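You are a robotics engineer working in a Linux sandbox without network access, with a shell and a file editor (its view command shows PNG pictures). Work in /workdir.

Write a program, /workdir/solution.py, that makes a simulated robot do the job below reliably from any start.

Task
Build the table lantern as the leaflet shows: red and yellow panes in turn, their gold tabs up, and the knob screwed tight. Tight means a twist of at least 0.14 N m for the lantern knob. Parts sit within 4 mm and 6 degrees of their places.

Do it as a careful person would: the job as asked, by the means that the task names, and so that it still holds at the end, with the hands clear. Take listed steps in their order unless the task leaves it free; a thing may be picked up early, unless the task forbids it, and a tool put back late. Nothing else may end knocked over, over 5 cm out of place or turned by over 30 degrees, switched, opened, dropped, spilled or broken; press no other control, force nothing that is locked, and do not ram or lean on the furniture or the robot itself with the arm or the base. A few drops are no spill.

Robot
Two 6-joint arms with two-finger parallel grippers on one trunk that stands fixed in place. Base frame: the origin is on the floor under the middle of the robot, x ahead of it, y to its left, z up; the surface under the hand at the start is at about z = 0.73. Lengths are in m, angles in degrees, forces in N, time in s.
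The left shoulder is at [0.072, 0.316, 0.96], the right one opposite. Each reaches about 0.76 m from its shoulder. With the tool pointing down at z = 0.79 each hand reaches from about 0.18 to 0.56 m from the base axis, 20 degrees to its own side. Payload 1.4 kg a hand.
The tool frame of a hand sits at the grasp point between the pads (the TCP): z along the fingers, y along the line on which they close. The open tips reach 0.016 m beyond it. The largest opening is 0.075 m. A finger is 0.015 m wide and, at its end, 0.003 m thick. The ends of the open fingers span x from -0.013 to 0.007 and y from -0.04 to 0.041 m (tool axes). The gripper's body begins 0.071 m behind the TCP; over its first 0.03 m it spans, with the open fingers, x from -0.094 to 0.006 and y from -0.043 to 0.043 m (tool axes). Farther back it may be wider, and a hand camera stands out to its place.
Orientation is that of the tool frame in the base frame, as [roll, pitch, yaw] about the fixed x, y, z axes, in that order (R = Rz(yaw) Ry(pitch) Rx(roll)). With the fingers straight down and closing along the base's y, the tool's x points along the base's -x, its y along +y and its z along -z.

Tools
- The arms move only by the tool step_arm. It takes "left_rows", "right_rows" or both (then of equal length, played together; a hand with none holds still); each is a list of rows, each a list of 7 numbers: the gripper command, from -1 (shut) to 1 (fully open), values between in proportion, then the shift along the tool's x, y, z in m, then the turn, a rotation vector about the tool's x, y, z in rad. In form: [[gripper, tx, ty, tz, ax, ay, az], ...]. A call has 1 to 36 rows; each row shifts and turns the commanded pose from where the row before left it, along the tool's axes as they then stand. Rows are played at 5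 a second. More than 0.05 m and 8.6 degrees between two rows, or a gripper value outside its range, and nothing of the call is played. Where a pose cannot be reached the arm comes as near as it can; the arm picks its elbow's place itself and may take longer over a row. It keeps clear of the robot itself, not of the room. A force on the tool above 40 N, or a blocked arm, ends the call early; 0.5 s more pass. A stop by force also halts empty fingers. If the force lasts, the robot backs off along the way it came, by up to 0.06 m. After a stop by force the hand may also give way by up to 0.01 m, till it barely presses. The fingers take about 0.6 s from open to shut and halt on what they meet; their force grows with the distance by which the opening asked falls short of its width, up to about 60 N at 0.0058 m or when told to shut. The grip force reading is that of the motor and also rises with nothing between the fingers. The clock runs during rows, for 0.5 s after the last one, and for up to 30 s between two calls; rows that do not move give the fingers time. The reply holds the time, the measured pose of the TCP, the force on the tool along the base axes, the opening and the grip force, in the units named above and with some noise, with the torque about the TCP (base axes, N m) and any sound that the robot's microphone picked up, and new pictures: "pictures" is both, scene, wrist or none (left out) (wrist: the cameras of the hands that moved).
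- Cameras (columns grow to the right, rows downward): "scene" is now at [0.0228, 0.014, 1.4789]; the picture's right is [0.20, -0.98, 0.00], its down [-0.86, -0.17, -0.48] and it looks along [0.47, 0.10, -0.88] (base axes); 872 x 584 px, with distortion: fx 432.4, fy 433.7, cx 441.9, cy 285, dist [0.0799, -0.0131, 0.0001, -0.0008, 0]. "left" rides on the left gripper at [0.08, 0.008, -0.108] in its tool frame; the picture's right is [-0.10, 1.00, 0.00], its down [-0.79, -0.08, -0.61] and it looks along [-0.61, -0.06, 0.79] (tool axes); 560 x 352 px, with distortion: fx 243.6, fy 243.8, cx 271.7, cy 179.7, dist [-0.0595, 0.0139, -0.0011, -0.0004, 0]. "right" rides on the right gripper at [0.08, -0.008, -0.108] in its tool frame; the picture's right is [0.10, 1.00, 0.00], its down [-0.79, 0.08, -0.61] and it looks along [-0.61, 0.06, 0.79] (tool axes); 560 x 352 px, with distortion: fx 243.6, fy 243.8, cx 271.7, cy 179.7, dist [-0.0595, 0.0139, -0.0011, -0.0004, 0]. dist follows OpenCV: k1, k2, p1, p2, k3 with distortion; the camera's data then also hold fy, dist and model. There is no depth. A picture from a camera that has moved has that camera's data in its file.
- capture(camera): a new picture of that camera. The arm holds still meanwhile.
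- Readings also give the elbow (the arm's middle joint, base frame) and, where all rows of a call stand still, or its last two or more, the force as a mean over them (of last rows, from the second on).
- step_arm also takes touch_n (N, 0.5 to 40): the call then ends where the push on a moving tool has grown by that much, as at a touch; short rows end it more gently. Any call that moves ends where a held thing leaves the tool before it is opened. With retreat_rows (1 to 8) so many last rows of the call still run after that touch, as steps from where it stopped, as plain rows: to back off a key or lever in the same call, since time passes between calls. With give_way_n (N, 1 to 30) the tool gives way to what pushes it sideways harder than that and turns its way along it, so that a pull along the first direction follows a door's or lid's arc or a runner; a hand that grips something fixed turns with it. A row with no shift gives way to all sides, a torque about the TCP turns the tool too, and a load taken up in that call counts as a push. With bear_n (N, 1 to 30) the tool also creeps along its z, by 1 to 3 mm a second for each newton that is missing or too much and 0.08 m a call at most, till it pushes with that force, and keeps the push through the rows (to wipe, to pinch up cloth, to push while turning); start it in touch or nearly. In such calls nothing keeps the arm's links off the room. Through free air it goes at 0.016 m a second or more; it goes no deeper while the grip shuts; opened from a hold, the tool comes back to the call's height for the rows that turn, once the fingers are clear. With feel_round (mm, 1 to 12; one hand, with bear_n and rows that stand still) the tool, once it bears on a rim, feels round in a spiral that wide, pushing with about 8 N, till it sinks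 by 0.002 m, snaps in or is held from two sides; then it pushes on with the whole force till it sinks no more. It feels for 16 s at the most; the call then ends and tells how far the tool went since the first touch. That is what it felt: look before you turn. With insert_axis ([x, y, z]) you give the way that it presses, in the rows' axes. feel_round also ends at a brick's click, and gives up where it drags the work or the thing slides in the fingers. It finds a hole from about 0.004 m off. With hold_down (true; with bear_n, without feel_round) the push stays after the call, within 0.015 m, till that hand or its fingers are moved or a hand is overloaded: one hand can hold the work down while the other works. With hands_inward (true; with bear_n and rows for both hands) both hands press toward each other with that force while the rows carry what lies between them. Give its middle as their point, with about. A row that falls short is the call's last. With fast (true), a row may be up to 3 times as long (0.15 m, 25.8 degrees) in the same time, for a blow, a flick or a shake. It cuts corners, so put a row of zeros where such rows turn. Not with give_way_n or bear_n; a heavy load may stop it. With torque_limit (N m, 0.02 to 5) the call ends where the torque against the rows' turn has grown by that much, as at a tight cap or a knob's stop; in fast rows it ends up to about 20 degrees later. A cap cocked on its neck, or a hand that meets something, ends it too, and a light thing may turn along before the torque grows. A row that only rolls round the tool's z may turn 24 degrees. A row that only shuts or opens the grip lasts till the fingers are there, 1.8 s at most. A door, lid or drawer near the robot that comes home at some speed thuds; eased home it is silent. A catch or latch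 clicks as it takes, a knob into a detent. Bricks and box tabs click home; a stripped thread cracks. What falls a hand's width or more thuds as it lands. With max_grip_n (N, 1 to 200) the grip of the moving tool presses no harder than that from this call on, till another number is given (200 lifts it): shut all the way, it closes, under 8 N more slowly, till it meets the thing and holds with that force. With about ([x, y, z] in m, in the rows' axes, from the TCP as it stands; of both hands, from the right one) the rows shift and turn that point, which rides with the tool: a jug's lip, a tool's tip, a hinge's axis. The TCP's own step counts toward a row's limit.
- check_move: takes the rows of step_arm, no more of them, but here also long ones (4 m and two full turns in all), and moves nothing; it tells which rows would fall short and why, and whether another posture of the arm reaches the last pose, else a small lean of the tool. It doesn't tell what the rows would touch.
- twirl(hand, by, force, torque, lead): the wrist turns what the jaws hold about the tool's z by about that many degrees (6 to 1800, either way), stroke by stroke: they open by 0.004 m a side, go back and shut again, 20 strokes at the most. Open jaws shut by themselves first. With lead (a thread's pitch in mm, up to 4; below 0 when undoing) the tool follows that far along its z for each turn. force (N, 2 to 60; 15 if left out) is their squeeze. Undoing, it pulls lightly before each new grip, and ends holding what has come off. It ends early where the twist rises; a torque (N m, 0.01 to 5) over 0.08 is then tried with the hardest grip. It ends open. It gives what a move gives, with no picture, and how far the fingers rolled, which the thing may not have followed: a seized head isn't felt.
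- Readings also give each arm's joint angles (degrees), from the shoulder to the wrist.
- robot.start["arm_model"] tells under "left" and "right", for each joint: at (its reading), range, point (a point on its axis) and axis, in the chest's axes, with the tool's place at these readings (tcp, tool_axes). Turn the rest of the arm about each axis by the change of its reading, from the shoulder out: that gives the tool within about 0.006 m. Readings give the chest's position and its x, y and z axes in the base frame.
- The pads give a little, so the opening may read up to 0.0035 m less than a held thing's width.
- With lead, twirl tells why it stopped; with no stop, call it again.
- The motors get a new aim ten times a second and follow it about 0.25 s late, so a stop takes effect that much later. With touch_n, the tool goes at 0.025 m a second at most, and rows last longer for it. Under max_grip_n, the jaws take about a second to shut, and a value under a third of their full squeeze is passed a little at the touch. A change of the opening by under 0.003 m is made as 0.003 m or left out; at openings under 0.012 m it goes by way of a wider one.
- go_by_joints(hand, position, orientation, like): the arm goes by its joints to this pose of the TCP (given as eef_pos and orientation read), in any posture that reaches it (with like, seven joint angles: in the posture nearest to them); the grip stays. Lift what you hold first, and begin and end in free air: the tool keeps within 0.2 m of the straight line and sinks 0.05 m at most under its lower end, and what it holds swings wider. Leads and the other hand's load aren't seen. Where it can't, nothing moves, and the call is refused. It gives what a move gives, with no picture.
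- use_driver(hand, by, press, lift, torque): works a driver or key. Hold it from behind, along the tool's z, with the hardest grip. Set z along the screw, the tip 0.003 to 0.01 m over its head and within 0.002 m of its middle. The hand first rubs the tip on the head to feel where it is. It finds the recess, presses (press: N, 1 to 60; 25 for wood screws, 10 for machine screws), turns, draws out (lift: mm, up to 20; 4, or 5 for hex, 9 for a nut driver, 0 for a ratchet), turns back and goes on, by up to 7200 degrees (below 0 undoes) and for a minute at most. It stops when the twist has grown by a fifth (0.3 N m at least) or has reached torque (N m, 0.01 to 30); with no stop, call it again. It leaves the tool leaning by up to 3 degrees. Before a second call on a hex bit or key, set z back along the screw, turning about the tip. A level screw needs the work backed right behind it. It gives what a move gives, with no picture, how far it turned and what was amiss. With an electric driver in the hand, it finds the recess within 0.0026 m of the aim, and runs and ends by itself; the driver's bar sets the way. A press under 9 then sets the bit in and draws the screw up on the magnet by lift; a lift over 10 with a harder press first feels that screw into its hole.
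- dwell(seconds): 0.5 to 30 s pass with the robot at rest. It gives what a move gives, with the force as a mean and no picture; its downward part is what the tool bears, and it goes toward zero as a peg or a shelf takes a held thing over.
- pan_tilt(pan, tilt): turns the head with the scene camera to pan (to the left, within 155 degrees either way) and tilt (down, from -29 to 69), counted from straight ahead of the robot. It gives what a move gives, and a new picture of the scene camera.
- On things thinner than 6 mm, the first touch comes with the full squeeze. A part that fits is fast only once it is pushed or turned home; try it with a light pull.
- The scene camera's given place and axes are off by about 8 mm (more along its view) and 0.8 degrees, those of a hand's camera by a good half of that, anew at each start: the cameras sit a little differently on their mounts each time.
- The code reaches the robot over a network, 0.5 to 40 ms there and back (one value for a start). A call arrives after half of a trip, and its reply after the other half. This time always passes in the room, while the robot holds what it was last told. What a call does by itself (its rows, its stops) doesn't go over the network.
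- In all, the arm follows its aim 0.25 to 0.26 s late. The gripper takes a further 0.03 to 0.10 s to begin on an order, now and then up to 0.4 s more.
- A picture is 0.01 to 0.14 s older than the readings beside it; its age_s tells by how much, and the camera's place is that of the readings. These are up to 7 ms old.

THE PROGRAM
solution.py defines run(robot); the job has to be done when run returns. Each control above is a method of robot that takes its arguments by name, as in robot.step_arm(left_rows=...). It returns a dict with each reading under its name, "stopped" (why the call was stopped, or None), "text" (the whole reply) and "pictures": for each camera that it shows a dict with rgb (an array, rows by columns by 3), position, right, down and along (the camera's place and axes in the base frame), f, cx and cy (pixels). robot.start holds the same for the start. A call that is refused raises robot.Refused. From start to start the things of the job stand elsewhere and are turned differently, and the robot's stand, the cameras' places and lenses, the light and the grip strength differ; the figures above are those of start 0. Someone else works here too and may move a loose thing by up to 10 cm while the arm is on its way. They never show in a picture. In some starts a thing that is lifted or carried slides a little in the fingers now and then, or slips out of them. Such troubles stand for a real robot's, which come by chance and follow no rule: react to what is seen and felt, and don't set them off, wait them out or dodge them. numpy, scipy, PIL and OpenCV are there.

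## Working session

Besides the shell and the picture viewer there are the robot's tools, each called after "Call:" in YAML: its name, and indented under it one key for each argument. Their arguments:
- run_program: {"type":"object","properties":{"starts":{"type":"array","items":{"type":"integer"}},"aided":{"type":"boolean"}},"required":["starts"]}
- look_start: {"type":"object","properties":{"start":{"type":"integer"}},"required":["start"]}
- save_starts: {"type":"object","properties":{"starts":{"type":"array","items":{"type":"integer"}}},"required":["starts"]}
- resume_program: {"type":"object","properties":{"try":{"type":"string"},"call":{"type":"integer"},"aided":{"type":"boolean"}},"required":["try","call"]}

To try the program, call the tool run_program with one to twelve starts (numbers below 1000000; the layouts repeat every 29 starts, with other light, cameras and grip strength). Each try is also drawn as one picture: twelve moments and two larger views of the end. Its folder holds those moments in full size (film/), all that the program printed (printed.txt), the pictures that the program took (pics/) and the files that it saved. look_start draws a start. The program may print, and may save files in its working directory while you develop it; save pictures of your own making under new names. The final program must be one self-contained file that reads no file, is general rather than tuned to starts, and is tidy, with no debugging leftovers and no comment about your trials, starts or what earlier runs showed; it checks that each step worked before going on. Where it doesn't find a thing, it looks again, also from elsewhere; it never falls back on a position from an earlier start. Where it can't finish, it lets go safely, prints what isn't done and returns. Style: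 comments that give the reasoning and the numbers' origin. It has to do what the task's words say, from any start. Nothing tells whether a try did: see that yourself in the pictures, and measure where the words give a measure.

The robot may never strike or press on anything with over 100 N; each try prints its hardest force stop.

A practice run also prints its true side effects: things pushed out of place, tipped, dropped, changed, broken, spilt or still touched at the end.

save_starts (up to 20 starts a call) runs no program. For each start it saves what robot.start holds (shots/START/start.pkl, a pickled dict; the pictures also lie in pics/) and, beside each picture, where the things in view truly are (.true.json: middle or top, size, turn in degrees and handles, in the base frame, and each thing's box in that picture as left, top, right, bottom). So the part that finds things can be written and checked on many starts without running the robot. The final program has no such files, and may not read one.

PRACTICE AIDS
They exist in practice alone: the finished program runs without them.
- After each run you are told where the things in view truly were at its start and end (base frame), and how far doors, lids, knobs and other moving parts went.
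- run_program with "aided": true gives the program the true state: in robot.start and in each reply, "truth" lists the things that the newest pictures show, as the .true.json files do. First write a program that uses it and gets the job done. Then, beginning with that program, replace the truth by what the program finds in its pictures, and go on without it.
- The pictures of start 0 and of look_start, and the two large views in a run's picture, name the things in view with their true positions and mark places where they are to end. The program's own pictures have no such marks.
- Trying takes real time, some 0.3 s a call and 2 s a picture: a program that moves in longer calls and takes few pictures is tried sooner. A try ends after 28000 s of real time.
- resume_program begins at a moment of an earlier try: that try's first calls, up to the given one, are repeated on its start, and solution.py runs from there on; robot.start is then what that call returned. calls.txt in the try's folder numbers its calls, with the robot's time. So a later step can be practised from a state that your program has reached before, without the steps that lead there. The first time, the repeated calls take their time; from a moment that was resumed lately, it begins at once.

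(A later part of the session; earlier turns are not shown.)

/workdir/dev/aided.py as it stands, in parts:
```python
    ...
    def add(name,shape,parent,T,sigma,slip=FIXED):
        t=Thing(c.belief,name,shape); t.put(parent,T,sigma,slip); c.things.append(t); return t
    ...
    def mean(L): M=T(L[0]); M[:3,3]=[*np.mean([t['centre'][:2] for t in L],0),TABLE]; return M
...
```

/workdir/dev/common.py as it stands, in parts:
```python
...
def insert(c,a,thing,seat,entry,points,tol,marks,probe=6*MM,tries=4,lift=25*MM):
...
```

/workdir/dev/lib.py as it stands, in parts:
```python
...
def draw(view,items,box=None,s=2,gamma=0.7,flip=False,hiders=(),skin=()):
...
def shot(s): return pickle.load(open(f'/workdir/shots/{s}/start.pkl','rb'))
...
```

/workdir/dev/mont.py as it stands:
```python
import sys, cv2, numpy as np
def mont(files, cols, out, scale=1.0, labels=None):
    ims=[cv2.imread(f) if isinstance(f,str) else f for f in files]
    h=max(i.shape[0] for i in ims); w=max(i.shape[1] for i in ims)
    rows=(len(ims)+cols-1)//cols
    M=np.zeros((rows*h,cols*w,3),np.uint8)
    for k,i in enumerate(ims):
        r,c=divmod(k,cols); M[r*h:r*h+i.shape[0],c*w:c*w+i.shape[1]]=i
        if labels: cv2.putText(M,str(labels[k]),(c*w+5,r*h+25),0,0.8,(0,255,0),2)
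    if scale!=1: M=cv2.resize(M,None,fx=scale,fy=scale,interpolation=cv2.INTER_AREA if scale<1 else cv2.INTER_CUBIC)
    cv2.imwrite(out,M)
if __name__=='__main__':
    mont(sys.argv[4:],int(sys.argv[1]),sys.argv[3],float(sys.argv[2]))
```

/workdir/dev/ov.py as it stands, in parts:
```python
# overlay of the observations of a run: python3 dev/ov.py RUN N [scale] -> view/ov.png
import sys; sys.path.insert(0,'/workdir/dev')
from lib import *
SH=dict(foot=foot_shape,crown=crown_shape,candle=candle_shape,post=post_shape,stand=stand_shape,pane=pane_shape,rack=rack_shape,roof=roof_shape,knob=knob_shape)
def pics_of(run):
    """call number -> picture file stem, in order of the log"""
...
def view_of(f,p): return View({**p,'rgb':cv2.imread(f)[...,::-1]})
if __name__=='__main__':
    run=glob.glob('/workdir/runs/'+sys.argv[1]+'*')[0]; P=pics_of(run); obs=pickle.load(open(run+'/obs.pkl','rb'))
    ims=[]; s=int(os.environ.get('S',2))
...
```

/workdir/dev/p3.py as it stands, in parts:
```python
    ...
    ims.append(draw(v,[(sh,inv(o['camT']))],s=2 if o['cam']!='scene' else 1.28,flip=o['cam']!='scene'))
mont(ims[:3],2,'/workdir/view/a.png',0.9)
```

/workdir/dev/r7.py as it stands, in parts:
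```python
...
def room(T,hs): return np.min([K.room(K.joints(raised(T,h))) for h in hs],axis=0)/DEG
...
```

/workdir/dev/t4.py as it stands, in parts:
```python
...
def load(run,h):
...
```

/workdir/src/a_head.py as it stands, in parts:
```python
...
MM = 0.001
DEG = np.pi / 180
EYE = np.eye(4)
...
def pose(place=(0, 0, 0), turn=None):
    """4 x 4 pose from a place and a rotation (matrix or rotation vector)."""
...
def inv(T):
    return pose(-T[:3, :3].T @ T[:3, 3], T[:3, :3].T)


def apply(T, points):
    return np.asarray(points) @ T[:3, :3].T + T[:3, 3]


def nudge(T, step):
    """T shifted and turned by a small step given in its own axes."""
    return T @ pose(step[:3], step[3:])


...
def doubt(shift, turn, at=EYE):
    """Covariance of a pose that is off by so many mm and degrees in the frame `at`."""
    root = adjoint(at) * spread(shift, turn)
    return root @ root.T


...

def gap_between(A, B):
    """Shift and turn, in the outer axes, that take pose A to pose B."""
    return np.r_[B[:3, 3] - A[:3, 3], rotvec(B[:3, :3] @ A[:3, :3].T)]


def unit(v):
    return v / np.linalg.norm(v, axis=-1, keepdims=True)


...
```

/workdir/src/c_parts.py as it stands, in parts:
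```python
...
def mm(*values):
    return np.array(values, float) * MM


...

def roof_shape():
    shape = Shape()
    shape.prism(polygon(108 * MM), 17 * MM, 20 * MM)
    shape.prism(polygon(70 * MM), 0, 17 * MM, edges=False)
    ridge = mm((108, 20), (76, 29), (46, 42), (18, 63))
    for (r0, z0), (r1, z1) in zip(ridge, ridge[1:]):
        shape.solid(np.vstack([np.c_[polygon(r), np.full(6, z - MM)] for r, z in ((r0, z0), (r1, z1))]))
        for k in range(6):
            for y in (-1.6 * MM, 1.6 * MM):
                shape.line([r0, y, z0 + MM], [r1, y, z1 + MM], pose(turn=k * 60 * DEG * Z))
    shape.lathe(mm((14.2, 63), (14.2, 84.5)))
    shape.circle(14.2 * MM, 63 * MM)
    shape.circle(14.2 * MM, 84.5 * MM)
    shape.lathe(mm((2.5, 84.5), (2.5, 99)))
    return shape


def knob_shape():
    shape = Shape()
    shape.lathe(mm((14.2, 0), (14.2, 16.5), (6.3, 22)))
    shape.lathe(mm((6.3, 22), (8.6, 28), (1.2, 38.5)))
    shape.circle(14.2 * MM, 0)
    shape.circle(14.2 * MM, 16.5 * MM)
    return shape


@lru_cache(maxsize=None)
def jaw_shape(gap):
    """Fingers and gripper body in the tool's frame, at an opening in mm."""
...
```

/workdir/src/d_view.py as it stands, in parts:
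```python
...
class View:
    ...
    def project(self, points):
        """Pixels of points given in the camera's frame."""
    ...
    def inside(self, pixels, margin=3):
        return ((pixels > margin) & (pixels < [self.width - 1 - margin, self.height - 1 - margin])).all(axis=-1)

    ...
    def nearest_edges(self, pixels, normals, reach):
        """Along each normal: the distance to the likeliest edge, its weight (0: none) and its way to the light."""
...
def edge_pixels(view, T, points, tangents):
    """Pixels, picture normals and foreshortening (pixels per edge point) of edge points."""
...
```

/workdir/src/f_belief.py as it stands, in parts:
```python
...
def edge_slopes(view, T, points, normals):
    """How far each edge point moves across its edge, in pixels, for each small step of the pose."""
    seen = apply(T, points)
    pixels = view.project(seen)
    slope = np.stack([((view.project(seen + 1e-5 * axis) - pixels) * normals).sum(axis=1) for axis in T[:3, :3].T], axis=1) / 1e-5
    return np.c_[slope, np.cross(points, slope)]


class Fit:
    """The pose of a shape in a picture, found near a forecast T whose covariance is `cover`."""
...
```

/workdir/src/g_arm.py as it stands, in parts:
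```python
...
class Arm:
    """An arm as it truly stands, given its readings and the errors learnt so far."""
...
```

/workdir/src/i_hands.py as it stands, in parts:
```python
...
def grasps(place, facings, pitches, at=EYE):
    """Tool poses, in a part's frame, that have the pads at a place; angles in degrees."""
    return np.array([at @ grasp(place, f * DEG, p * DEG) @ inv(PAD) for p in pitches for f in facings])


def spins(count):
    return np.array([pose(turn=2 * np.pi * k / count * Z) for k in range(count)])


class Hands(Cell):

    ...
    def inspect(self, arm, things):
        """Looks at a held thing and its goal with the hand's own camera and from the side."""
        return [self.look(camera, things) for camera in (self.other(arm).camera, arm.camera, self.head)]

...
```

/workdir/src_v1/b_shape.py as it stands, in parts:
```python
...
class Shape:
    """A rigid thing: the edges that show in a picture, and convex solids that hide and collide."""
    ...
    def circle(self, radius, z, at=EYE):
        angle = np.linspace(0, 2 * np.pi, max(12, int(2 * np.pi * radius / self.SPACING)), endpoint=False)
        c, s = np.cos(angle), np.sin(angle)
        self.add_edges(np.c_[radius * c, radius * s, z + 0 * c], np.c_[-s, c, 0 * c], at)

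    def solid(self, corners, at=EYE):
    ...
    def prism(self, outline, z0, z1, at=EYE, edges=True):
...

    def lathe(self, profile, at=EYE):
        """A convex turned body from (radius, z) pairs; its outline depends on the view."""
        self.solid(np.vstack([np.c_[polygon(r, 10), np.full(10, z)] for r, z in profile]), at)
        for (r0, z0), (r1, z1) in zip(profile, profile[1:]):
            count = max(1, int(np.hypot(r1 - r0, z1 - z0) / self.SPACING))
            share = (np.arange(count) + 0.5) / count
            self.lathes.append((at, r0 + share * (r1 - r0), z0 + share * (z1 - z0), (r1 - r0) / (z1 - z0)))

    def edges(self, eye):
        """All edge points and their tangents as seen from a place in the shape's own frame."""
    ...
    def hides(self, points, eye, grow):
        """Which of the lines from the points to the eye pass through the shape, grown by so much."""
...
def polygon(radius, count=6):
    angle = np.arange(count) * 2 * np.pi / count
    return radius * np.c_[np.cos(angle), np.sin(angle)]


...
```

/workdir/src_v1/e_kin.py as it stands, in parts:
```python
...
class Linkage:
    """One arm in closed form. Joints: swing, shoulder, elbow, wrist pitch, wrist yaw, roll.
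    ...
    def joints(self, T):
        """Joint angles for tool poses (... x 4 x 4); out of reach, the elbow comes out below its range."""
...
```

```bash
cd /workdir && cat > dev/f1.py <<'E'
import sys; sys.path.insert(0,'/workdir/dev')
from ov import *
def vis_idx(view,shape,T,hiders):
    eye=inv(T)[:3,3]; P,t=shape.edges(eye); seen=apply(T,P)
    keep=(seen[:,2]>0.03)&view.inside(view.project(seen))
    for o,pl,m in [(shape,T,-0.3*MM)]+hiders:
        b=inv(pl); keep&=~o.hides(apply(b@T,P),b[:3,3],m)
    return keep,P,t,eye
def fit_shape(make,par,free,obs,reaches=(3,3,2,2,2,1.5,1.5,1.5),sig=3.0):
    par={k:v+1.234e-4 for k,v in par.items()}; par0=dict(par)
    for reach in reaches:
        sh=make(**par); shp=[make(**{**par,k:par[k]+1e-5}) for k in free]; nf=len(free)
        S=np.eye(nf)/sig**2; b=np.array([par0[k]-par[k] for k in free])/sig**2; st=[]; q=[]
        for o in obs:
            v,T=o[:2]; keep,P,t,eye=vis_idx(v,sh,T,o[2])
            u,n,l=edge_pixels(v,T,P[keep],t[keep]); d,w,li=v.nearest_edges(u,n,reach)
            q.append(((np.abs(d)<0.7)&(w>0.2)).mean())
            w=w*np.minimum(l/2.5,1)/(1+(d/(0.25*reach))**2)
            Jp=np.c_[edge_slopes(v,T,P[keep],n),li]
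            Js=np.stack([((v.project(apply(T,s2.edges(eye)[0][keep]))-u)*n).sum(1)/1e-5 if len(s2.edges(eye)[0])==len(P) else 0*d for s2 in shp],1) if nf else np.zeros((len(d),0))
            A=Jp.T@(Jp*w[:,None])+np.diag([1/0.003**2]*3+[1/0.02**2]*3+[1/0.3**2]); B=Jp.T@(Js*w[:,None]); g=Jp.T@(w*d)
            S+=Js.T@(Js*w[:,None])-B.T@np.linalg.solve(A,B); b+=Js.T@(w*d)-B.T@np.linalg.solve(A,g); st.append((A,B,g))
        x=np.linalg.solve(S,b) if nf else np.zeros(0)
        for k,dx in zip(free,x): par[k]+=dx
        for o,(A,B,g) in zip(obs,st): o[1]=nudge(o[1],np.linalg.solve(A,g-B@x)[:6])
    print({k:round(float(v),2) for k,v in par.items()},np.round(q,2)[:30])
    return par
def get_obs(run,name,ns=None):
    run=glob.glob('/workdir/runs/'+run+'*')[0]; P=pics_of(run); out=[]
    for o in pickle.load(open(run+'/obs.pkl','rb')):
        if o['name']==name and (ns is None or o['n'] in ns):
            hid=[(SH[n](),T,0) for n,T in o['others']]
            for side,gap,Ts in o['arms']:
                own=side==o['cam']; hid+=[(s,T,0.001 if own else 0.004) for s,T in list(zip([jaw_shape(round(gap/MM)),Arm.WRIST]+Arm.LINKS,Ts))[:1 if own else None]]
            out.append([view_of(*P[o['n']]),o['T'],hid,o])
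    return out
def show_obs(obs,sh,s=3,cols=3,out='/workdir/view/a.png',pad=12):
    ims=[]
    for v,T,hid,o in obs:
        u=v.project(apply(T,sh.corners)); b=[*(u.min(0)-pad),*(u.max(0)+pad)]; b=[max(b[0],0),max(b[1],0),min(b[2],v.width),min(b[3],v.height)]
        ims.append(draw(v,[(sh,T)],b,s=max(3,int(s*180/(b[2]-b[0]))),hiders=hid,flip=o['cam']!='scene'))
    mont(ims,cols,out)
E
cat > dev/f2.py <<'E'
import sys; sys.path.insert(0,'/workdir/dev')
from f1 import *
def rod(s,a,b,r,at):
    a,b=np.array(a),np.array(b); z=unit(b-a); L=np.linalg.norm(b-a); T=at@pose(a,np.c_[np.cross(Y,z),Y,z])
    n=max(1,int(L/s.SPACING)); s.lathes.append((T,np.full(n,r),(np.arange(n)+.5)/n*L,0.0))
def roof(R=108,za=17.5,zb=20,R1=79,z1=4.5,R2=71,r0=106,h0=21,r1=76,h1=29,r2=46,h2=42.5,r3=18,h3=63,rt=1.8,rb=14.2,zb0=63,zb1=84.5,rs=2.5,zs=99):
    s=Shape(); s.prism(polygon(R*MM),za*MM,zb*MM); s.prism(polygon(R1*MM),z1*MM,za*MM); s.prism(polygon(R2*MM),0,z1*MM)
    ridge=mm((r0,h0),(r1,h1),(r2,h2),(r3,h3))
    for (a,za_),(b,zb_) in zip(ridge,ridge[1:]):
        s.solid(np.vstack([np.c_[polygon(r),np.full(6,z-MM)] for r,z in ((a,za_),(b,zb_))]))
        for k in range(6): rod(s,[a,0,za_],[b,0,zb_],rt*MM,pose(turn=k*60*DEG*Z))
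    s.lathe(mm((rb,zb0),(rb,zb1))); s.circle(rb*MM,zb0*MM); s.circle(rb*MM,zb1*MM); s.lathe(mm((rs,zb1),(rs,zs)))
    return s
if __name__=='__main__':
    import inspect
    par={k:v.default for k,v in inspect.signature(roof).parameters.items()}
    obs=get_obs('014','roof')+get_obs('016','roof')
    for o in obs:
        f=Fit(o[0],roof(),o[1],doubt(3,1.5),o[2]); o[1]=f.pose(); print(o[3]['n'],round(f.share,2),end='; ')
    par=fit_shape(roof,par,[k for k in par if k not in('R','za','zs')],obs)
    par=fit_shape(roof,par,[k for k in par if k not in('R','zs')],obs,(2,1.5,1.5,1.5))
    show_obs([o for o in obs if o[3]['n'] in (466,468,476,484,485,486,489,491,494)],roof(**par))
E
python3 dev/f2.py
```

```text
458 0.41; 460 0.62; 462 0.58; 464 0.54; 466 0.48; 468 0.44; 470 0.43; 471 0.81; 474 0.68; 476 0.48; 484 0.5; 485 0.44; 486 0.75; 489 0.34; 491 0.39; 492 0.77; 494 0.53; 495 0.58; {'R': 108.0, 'za': 17.5, 'zb': 20.15, 'R1': 79.18, 'z1': 2.82, 'R2': 71.27, 'r0': 106.23, 'h0': 22.04, 'r1': 74.68, 'h1': 28.89, 'r2': 45.3, 'h2': 40.87, 'r3': 16.77, 'h3': 61.28, 'rt': 1.21, 'rb': 14.19, 'zb0': 60.83, 'zb1': 81.97, 'rs': 2.3, 'zs': 99.0} [0.42 0.62 0.49 0.62 0.57 0.45 0.54 0.85 0.75 0.67 0.56 0.53 0.82 0.44 0.44 0.8  0.59 0.73]
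{'R': 108.0, 'za': 18.26, 'zb': 21.41, 'R1': 79.24, 'z1': 3.42, 'R2': 71.27, 'r0': 106.47, 'h0': 23.18, 'r1': 74.37, 'h1': 30.02, 'r2': 44.65, 'h2': 42.13, 'r3': 17.13, 'h3': 61.78, 'rt': 1.24, 'rb': 14.21, 'zb0': 61.62, 'zb1': 82.98, 'rs': 2.26, 'zs': 99.0} [0.41 0.69 0.55 0.66 0.58 0.52 0.56 0.86 0.75 0.74 0.63 0.55 0.82 0.51 0.47 0.77 0.59 0.72]
```

View /workdir/view/a.png

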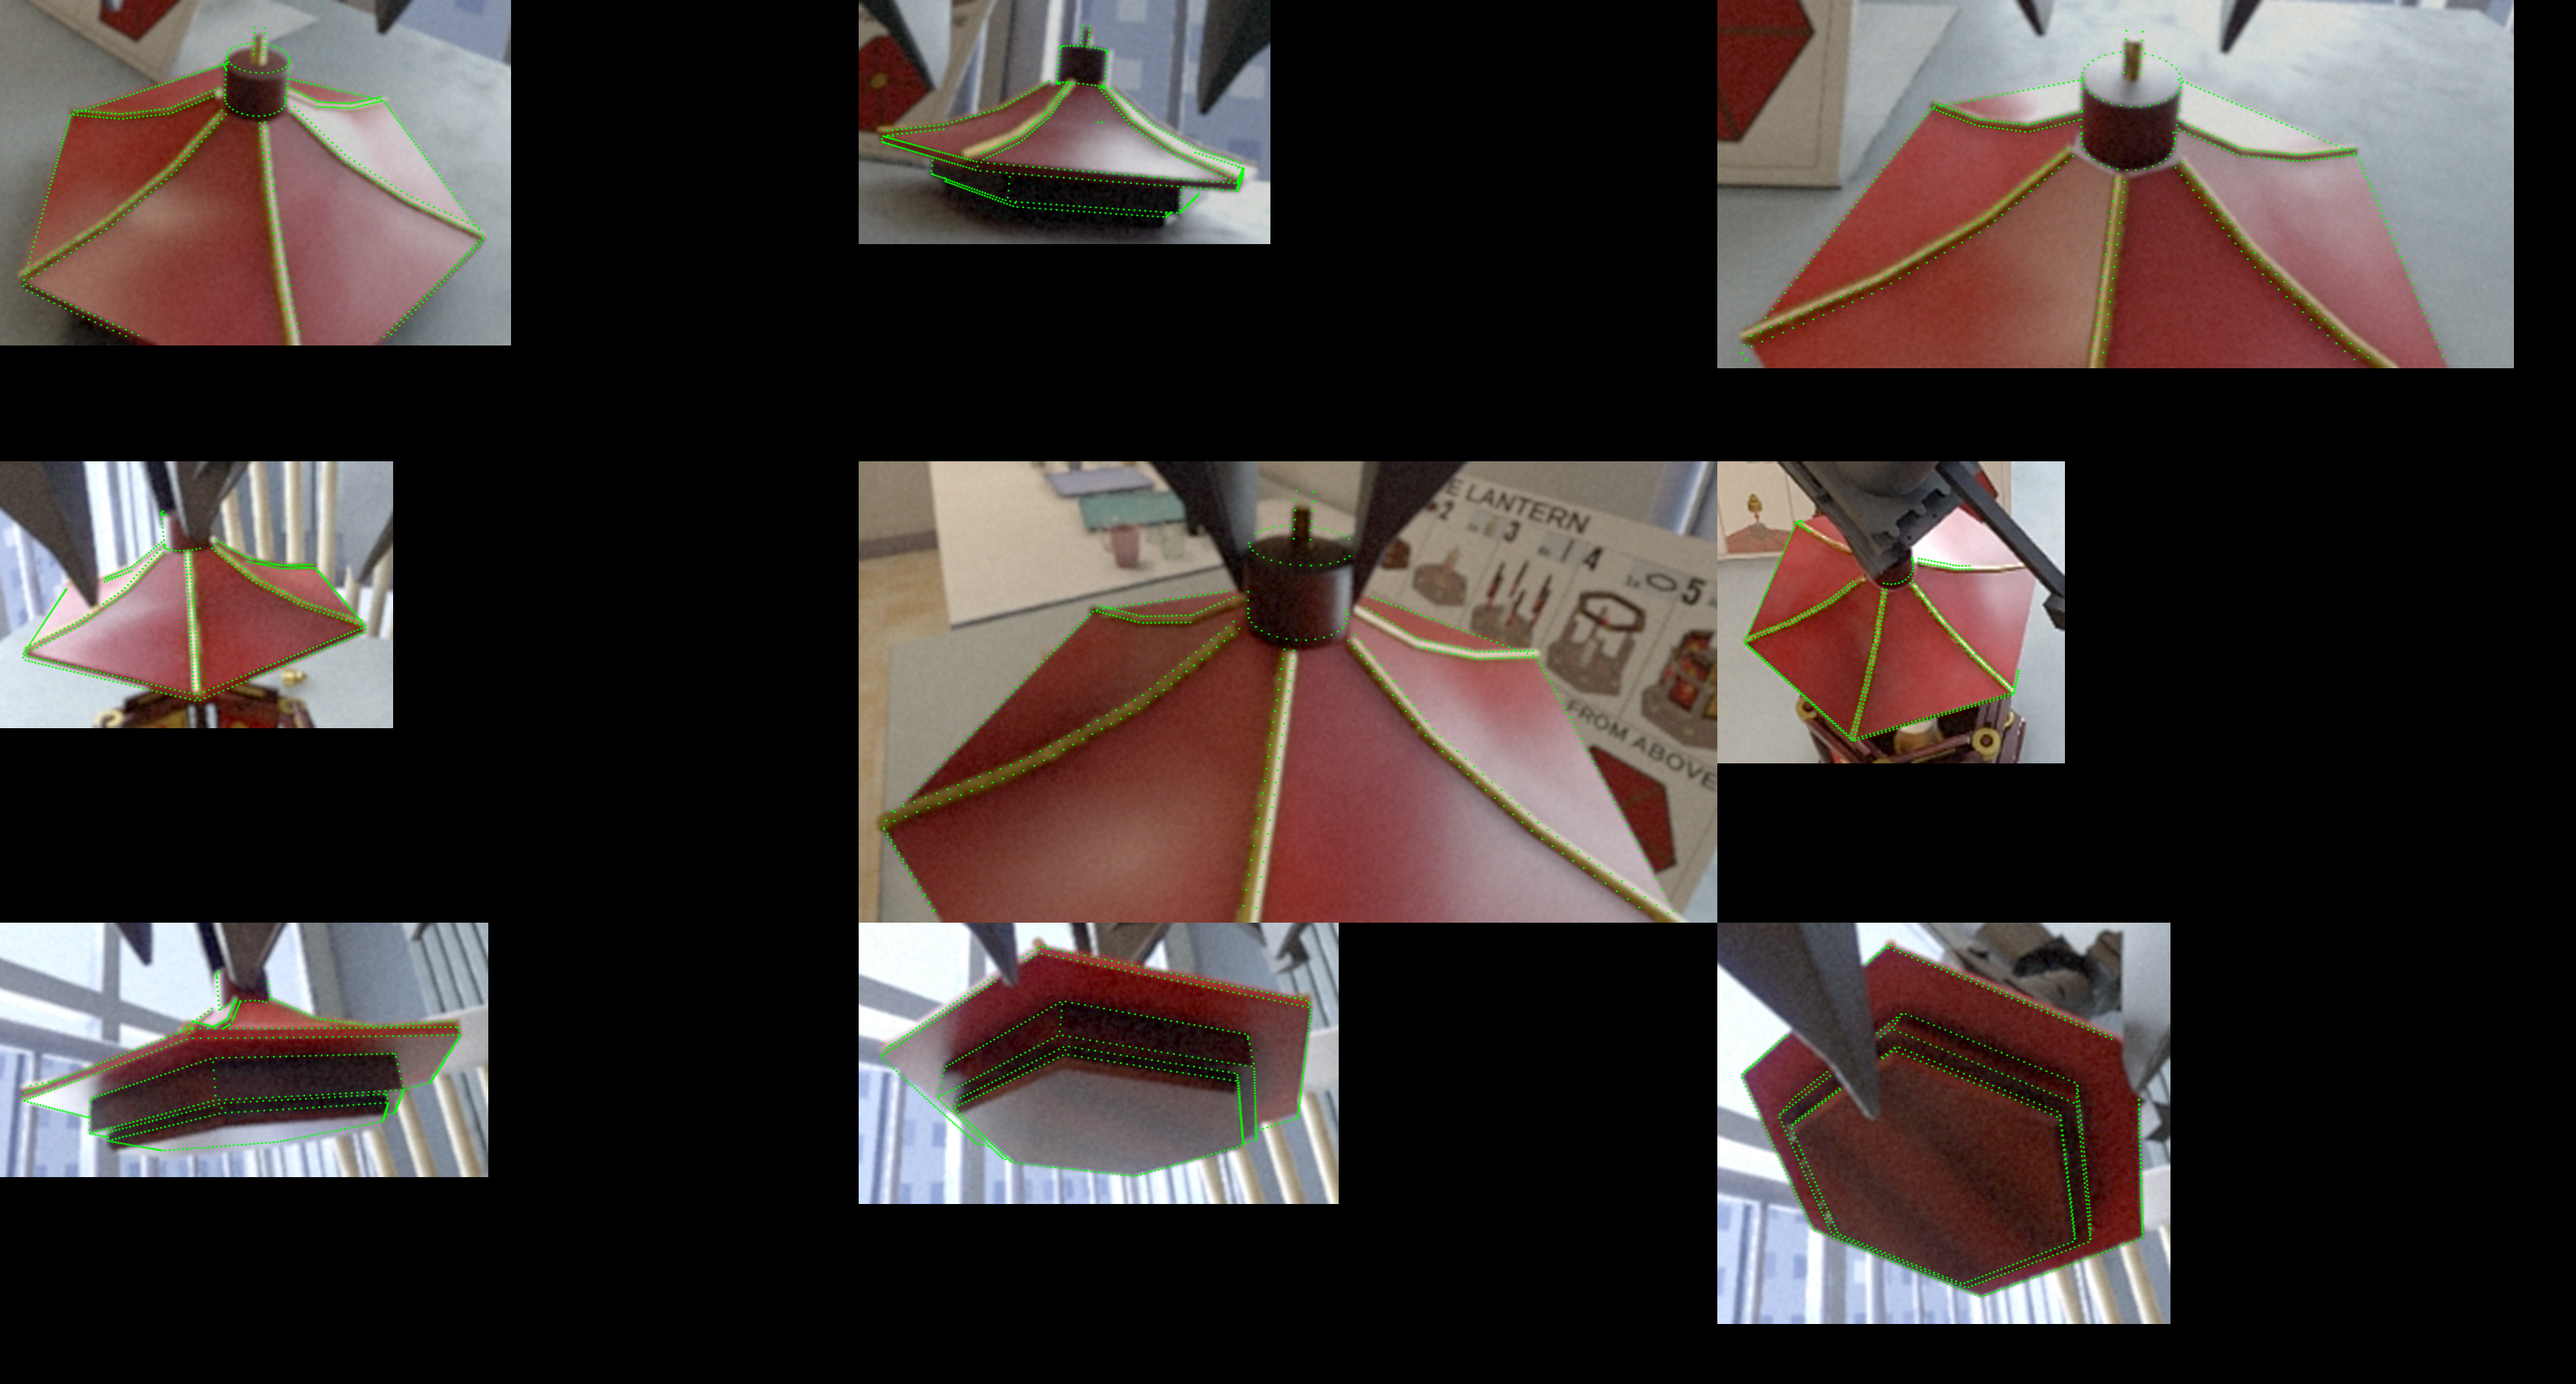

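```bash
cd /workdir && cat > dev/f3.py <<'E'
import sys; sys.path.insert(0,'/workdir/dev')
from f2 import *
import inspect
par={k:v.default for k,v in inspect.signature(roof).parameters.items()}
par.update(za=21.5,zb=24.5,z1=7,h0=26,h1=33,h2=44.5,h3=64,r0=107,r1=75,r2=45,r3=17.5,rt=1.8,zb0=64,zb1=85,zs=99,R2=70.5)
obs=get_obs('014','roof')+get_obs('016','roof')
obs=[o for o in obs if o[3]['n']>462]
for o in obs:
    f=Fit(o[0],roof(**par),nudge(o[1],[0,0,-.003,0,0,0]),doubt(3,1.5),o[2]); o[1]=f.pose(); print(o[3]['n'],round(f.share,2),end='; ')
par=fit_shape(roof,par,[k for k in par if k not in('R','rt','zs')],obs)
for o in obs:
    f=Fit(o[0],roof(**par),o[1],doubt(3,1.5),o[2]); o[1]=f.pose(); print(o[3]['n'],round(f.share,2),end='; ')
par=fit_shape(roof,par,[k for k in par if k not in('R','rt')],obs,(2,2,1.5,1.5,1.5))
show_obs([o for o in obs if o[3]['n'] in (468,476,485,489,491,494)],roof(**par),s=3)
E
python3 dev/f3.py; python3 -c "
import cv2;i=cv2.imread('/workdir/view/a.png');print(i.shape);cv2.imwrite('/workdir/view/a.png',cv2.resize(i,None,fx=.55,fy=.55,interpolation=cv2.INTER_AREA))"
```

```text
464 0.68; 466 0.58; 468 0.5; 470 0.55; 471 0.87; 474 0.76; 476 0.77; 484 0.69; 485 0.57; 486 0.84; 489 0.57; 491 0.57; 492 0.75; 494 0.58; 495 0.69; {'R': 108.0, 'za': 23.23, 'zb': 27.0, 'R1': 78.95, 'z1': 8.18, 'R2': 70.36, 'r0': 107.29, 'h0': 27.43, 'r1': 74.15, 'h1': 34.24, 'r2': 44.48, 'h2': 45.71, 'r3': 17.76, 'h3': 64.37, 'rt': 1.8, 'rb': 14.64, 'zb0': 64.63, 'zb1': 86.62, 'rs': 2.73, 'zs': 99.0} [0.64 0.54 0.63 0.7  0.82 0.75 0.79 0.74 0.49 0.81 0.72 0.63 0.72 0.59 0.72]
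464 0.74; 466 0.72; 468 0.7; 470 0.71; 471 0.87; 474 0.83; 476 0.83; 484 0.81; 485 0.69; 486 0.82; 489 0.75; 491 0.68; 492 0.78; 494 0.6; 495 0.8; {'R': 108.0, 'za': 23.3, 'zb': 27.19, 'R1': 78.99, 'z1': 8.26, 'R2': 70.07, 'r0': 107.22, 'h0': 27.08, 'r1': 73.58, 'h1': 34.05, 'r2': 44.42, 'h2': 45.66, 'r3': 17.7, 'h3': 64.28, 'rt': 1.8, 'rb': 14.64, 'zb0': 64.43, 'zb1': 86.44, 'rs': 2.69, 'zs': 99.0} [0.69 0.61 0.58 0.72 0.86 0.77 0.81 0.78 0.58 0.79 0.72 0.65 0.84 0.57 0.84]
(1278, 3717, 3)
```

View /workdir/view/a.png

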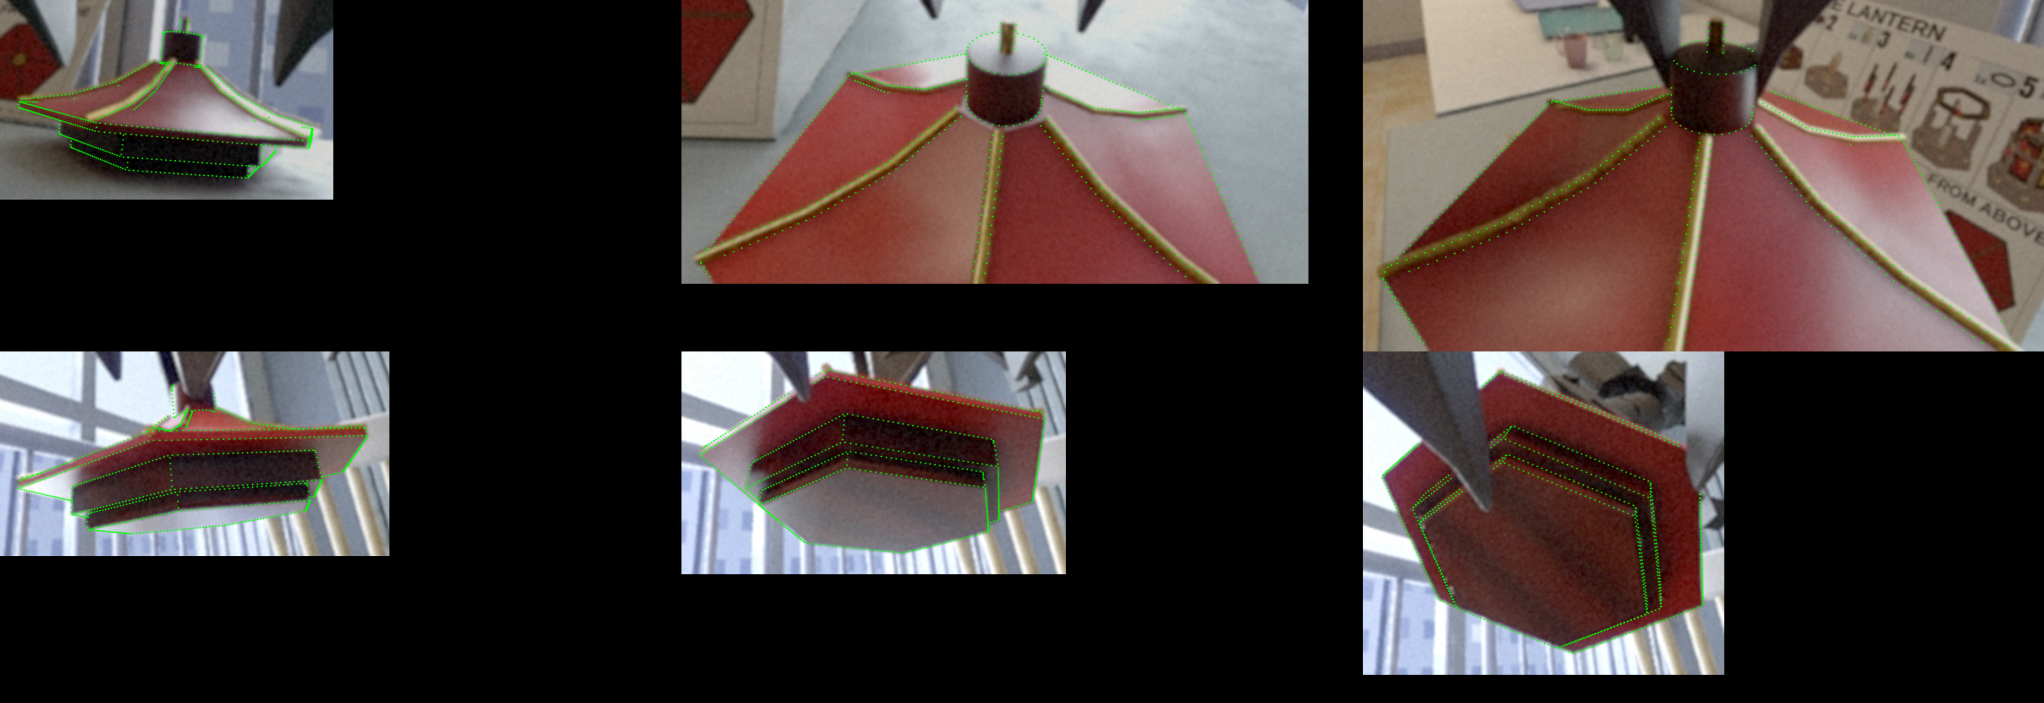

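```bash
cd /workdir && python3 - <<'E'
import pickle,glob
for f in glob.glob('runs/01[56]*/log.pkl')+glob.glob('runs/00[2-6]*/log.pkl'):
  log=pickle.load(open(f,'rb'))
  seen=set()
  for n,kw,r in log:
    for t in r.get('truth') or []:
        if t['name'] not in seen and ('knob' in t['name'] or 'holder' in t['name'] or 'rack' in t['name']): seen.add(t['name']); print(f,t)
E
python3 - <<'E'
import sys; sys.path.insert(0,'/workdir/dev')
from mont import mont
import cv2,numpy as np
P='/workdir/runs/014_start27/pics/'
def cr(f,x0,y0,x1,y1,s,g=0.8):
    i=cv2.imread(P+f+'.png')[::-1,::-1][y0:y1,x0:x1]
    return cv2.resize((255*(i/255)**g).astype('uint8'),None,fx=s,fy=s,interpolation=cv2.INTER_CUBIC)
mont([cr('513_right',245,185,325,265,7),cr('515_right',240,195,320,275,7),cr('517_right',245,185,325,265,7)],3,'/workdir/view/a.png')
E
```

```text
runs/016_start27/log.pkl {'name': 'lantern knob', 'centre': [0.321, -0.304, 0.744], 'size': [0.028, 0.028, 0.036], 'yaw': -151.0, 'tilt': 90, 'foot_top_z': [0.73, 0.758]}
runs/016_start27/log.pkl {'name': 'post holder', 'centre': [0.366, 0.357, 0.746], 'size': [0.095, 0.15, 0.033], 'yaw': -73.0, 'tilt': 0, 'foot_top_z': [0.73, 0.763]}
runs/004_start4/log.pkl {'name': 'lantern knob', 'centre': [0.353, -0.527, 0.744], 'size': [0.028, 0.028, 0.036], 'yaw': 154.0, 'tilt': 90, 'foot_top_z': [0.73, 0.758]}
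runs/004_start4/log.pkl {'name': 'pane rack', 'centre': [0.395, 0.322, 0.75], 'size': [0.085, 0.29, 0.04], 'yaw': -75.0, 'tilt': 0, 'foot_top_z': [0.73, 0.77]}
```

View /workdir/view/a.png

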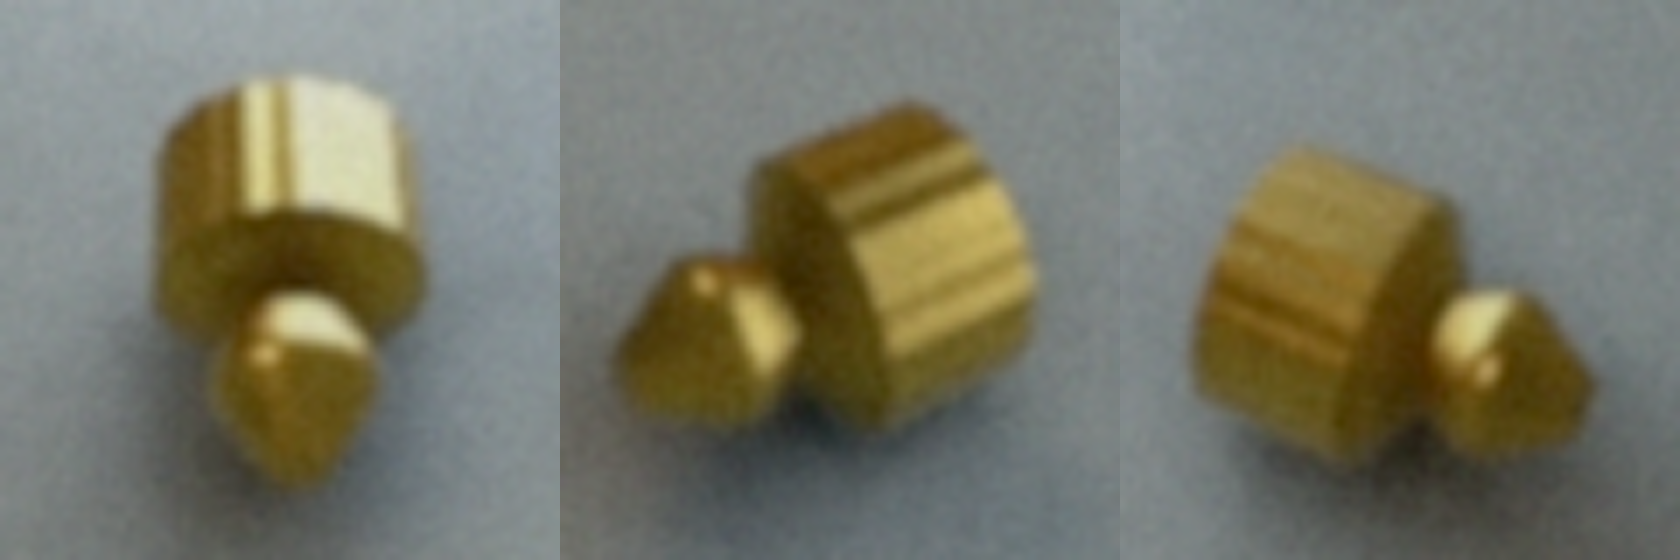

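```bash
cd /workdir && cat > dev/f4.py <<'E'
import sys; sys.path.insert(0,'/workdir/dev')
from f1 import *
import inspect
def knob(r=14,h=16.5,rn=4,zn=18,rf=8,zf=25,rt=2,zt=36):
    s=Shape(); s.lathe(mm((r,0),(r,h))); s.circle(r*MM,0); s.circle(r*MM,h*MM)
    s.lathe(mm((rn,zn),(rf,zf),(rt,zt))); s.circle(rt*MM,zt*MM); s.circle(rf*MM,zf*MM)
    return s
par={k:v.default for k,v in inspect.signature(knob).parameters.items()}
obs=[]
for o in get_obs('014','roof',(458,460,462)):
    best=None
    for yaw in range(0,360,15):
        W=pose([0.321,-0.304,0.744],yaw*DEG*Z)@pose(turn=90*DEG*Y)@pose(-0.018*Z)
        f=Fit(o[0],knob(),inv(o[3]['camT'])@W,doubt(4,[6,6,.1],pose(.018*Z)),[])
        if best is None or f.share>best[0]: best=(f.share,yaw,f.pose())
    print(best[:2]); obs.append([o[0],best[2],[],o[3]])
par=fit_shape(knob,par,[k for k in par if k not in('r',)],obs,(2,2,2,1.5,1.5,1.5,1.5))
for o in obs: W=o[3]['camT']@o[1]; print(apply(W,mm(0,0,18)),W[:3,2])
show_obs(obs,knob(**par),s=3)
E
python3 dev/f4.py
```

```text
(np.float64(0.7097047095499234), 165)
(np.float64(0.6287859393864116), 210)
(np.float64(0.6903669671222014), 180)
{'r': 14.0, 'h': 16.14, 'rn': 3.26, 'zn': 18.59, 'rf': 8.67, 'zf': 25.31, 'rt': 2.87, 'zt': 36.38} [0.8  0.76 0.75]
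[ 0.3189 -0.3068  0.7411] [-0.9889 -0.1487  0.0018]
[ 0.3181 -0.3048  0.7415] [-0.9905 -0.1368  0.0105]
[ 0.3174 -0.3065  0.741 ] [-0.99   -0.1391  0.0219]
```

View /workdir/view/a.png

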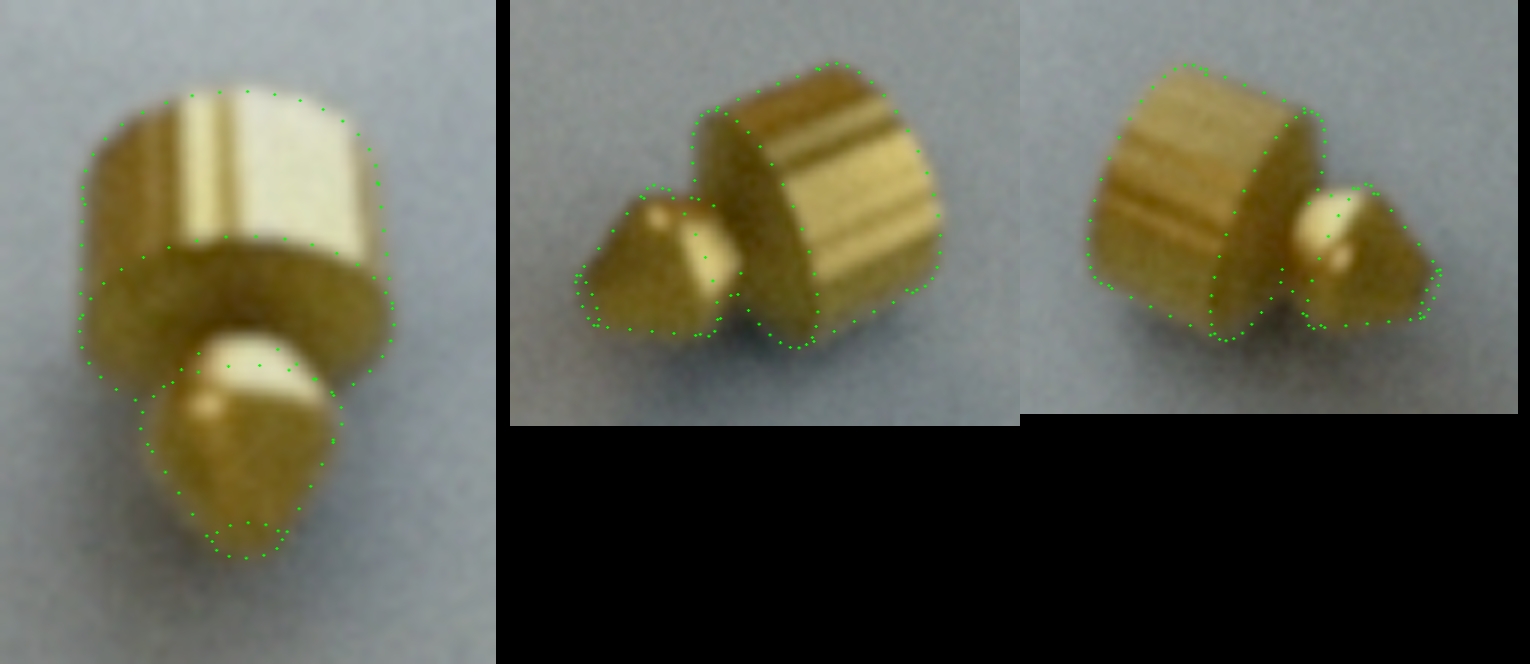

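```bash
cd /workdir && python3 - <<'E'
s=open('src/b_shape.py').read()
s=s.replace('''    def lathe(self, profile, at=EYE):
        """A convex turned body from (radius, z) pairs; its outline depends on the view."""
        self.solid(np.vstack([np.c_[polygon(r, 10), np.full(10, z)] for r, z in profile]), at)
''','''    def lathe(self, profile, at=EYE, solid=True):
        """A convex turned body from (radius, z) pairs; its outline depends on the view."""
        if solid:
            self.solid(np.vstack([np.c_[polygon(r, 10), np.full(10, z)] for r, z in profile]), at)
''')
open('src/b_shape.py','w').write(s)
s=open('src/c_parts.py').read()
a=s.index('def roof_shape'); b=s.index('@lru_cache')
s=s[:a]+'''def roof_shape():
    shape = Shape()
    for radius, low, high in mm((70.3, 0, 8.2), (79, 8.2, 23.3), (108, 23.3, 27.1)):
        shape.prism(polygon(radius), low, high)
    ridge = mm((107.2, 27.2), (73.6, 34.1), (44.4, 45.7), (17.7, 64.3))
    for (r0, z0), (r1, z1) in zip(ridge, ridge[1:]):
        shape.solid(np.vstack([np.c_[polygon(r), np.full(6, z - MM)] for r, z in ((r0, z0), (r1, z1))]))
        for corner in spins(6):
            rod = corner @ pose([r0, 0, z0], np.arctan2(r1 - r0, z1 - z0) * Y)
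            shape.lathe([(1.8 * MM, 0), (1.8 * MM, np.hypot(r1 - r0, z1 - z0))], rod, solid=False)
    shape.lathe(mm((14.7, 64.5), (14.7, 86.5)))
    shape.circle(14.7 * MM, 64.5 * MM)
    shape.circle(14.7 * MM, 86.5 * MM)
    shape.lathe(mm((2.7, 86.5), (2.7, 99)))
    return shape


def knob_shape():
    shape = Shape()
    shape.lathe(mm((14, 0), (14, 16.1)))
    shape.lathe(mm((3.5, 18), (8.5, 25.7), (2.7, 36.2)))
    for radius, z in mm((14, 0), (14, 16.1), (2.7, 36.2)):
        shape.circle(radius, z)
    return shape


'''+s[b:]
open('src/c_parts.py','w').write(s)
s=open('src/i_hands.py').read()
sp='''def spins(count):
    return np.array([pose(turn=2 * np.pi * k / count * Z) for k in range(count)])


'''
s=s.replace(sp,''); open('src/i_hands.py','w').write(s)
s=open('src/a_head.py').read()
s=s.replace('def gap_between',sp+'def gap_between'); open('src/a_head.py','w').write(s)
E
cat > dev/r8.py <<'E'
import sys; sys.path.insert(0,'/workdir/dev')
from lib import *
st=shot(27); L=Linkage(st,'right')
F=np.arange(-180,181,5)
for z in (0.988,0.998):
  print('z',z)
  for d in (0.33,0.36,0.4,0.44,0.48,0.52,0.56,0.6,0.64):
    out=[]
    for p in (0,10,15,20,25,30,35,40,50,60):
        T=grasps([L.base[0]+d,L.base[1],z],F,[p]); ok=L.room(L.joints(T))>4*DEG
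        i=len(F)//2
        if not ok[i]: out.append('   -    '); continue
        j=i
        while j+1<len(F) and ok[j+1]: j+=1
        out.append('%2d:+-%3d'%(p,F[j]))
    print(d,' '.join(out))
E
python3 dev/r8.py
```

```text
z 0.988
0.33  0:+-120 10:+-105 15:+- 95 20:+- 90 25:+- 90 30:+- 85 35:+- 85 40:+- 80 50:+- 75 60:+- 75
0.36    -     10:+- 90 15:+- 90 20:+- 85 25:+- 85 30:+- 85 35:+- 80 40:+- 80 50:+- 75 60:+- 75
0.4    -     10:+- 65 15:+- 75 20:+- 75 25:+- 75 30:+- 80 35:+- 80 40:+- 75 50:+- 75 60:+- 75
0.44    -        -     15:+- 50 20:+- 60 25:+- 65 30:+- 70 35:+- 70 40:+- 75 50:+- 75 60:+- 75
0.48    -        -        -     20:+- 35 25:+- 55 30:+- 60 35:+- 65 40:+- 65 50:+- 70 60:+- 70
0.52    -        -        -        -     25:+-  5 30:+- 40 35:+- 50 40:+- 55 50:+- 65 60:+- 65
0.56    -        -        -        -        -        -     35:+- 20 40:+- 40 50:+- 55 60:+- 60
0.6    -        -        -        -        -        -        -        -     50:+- 40 60:+- 50
0.64    -        -        -        -        -        -        -        -     50:+- 10 60:+- 35
z 0.998
0.33    -     10:+- 90 15:+- 85 20:+- 85 25:+- 85 30:+- 80 35:+- 80 40:+- 80 50:+- 75 60:+- 70
0.36    -     10:+- 75 15:+- 80 20:+- 80 25:+- 80 30:+- 80 35:+- 80 40:+- 80 50:+- 75 60:+- 75
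0.4    -     10:+- 45 15:+- 65 20:+- 70 25:+- 75 30:+- 75 35:+- 75 40:+- 75 50:+- 75 60:+- 75
0.44    -        -     15:+- 35 20:+- 55 25:+- 65 30:+- 65 35:+- 70 40:+- 70 50:+- 70 60:+- 70
0.48    -        -        -     20:+- 25 25:+- 50 30:+- 55 35:+- 60 40:+- 65 50:+- 70 60:+- 70
0.52    -        -        -        -        -     30:+- 35 35:+- 45 40:+- 55 50:+- 65 60:+- 65
0.56    -        -        -        -        -        -     35:+- 15 40:+- 35 50:+- 50 60:+- 60
0.6    -        -        -        -        -        -        -        -     50:+- 35 60:+- 50
0.64    -        -        -        -        -        -        -        -     50:+-  0 60:+- 35
```

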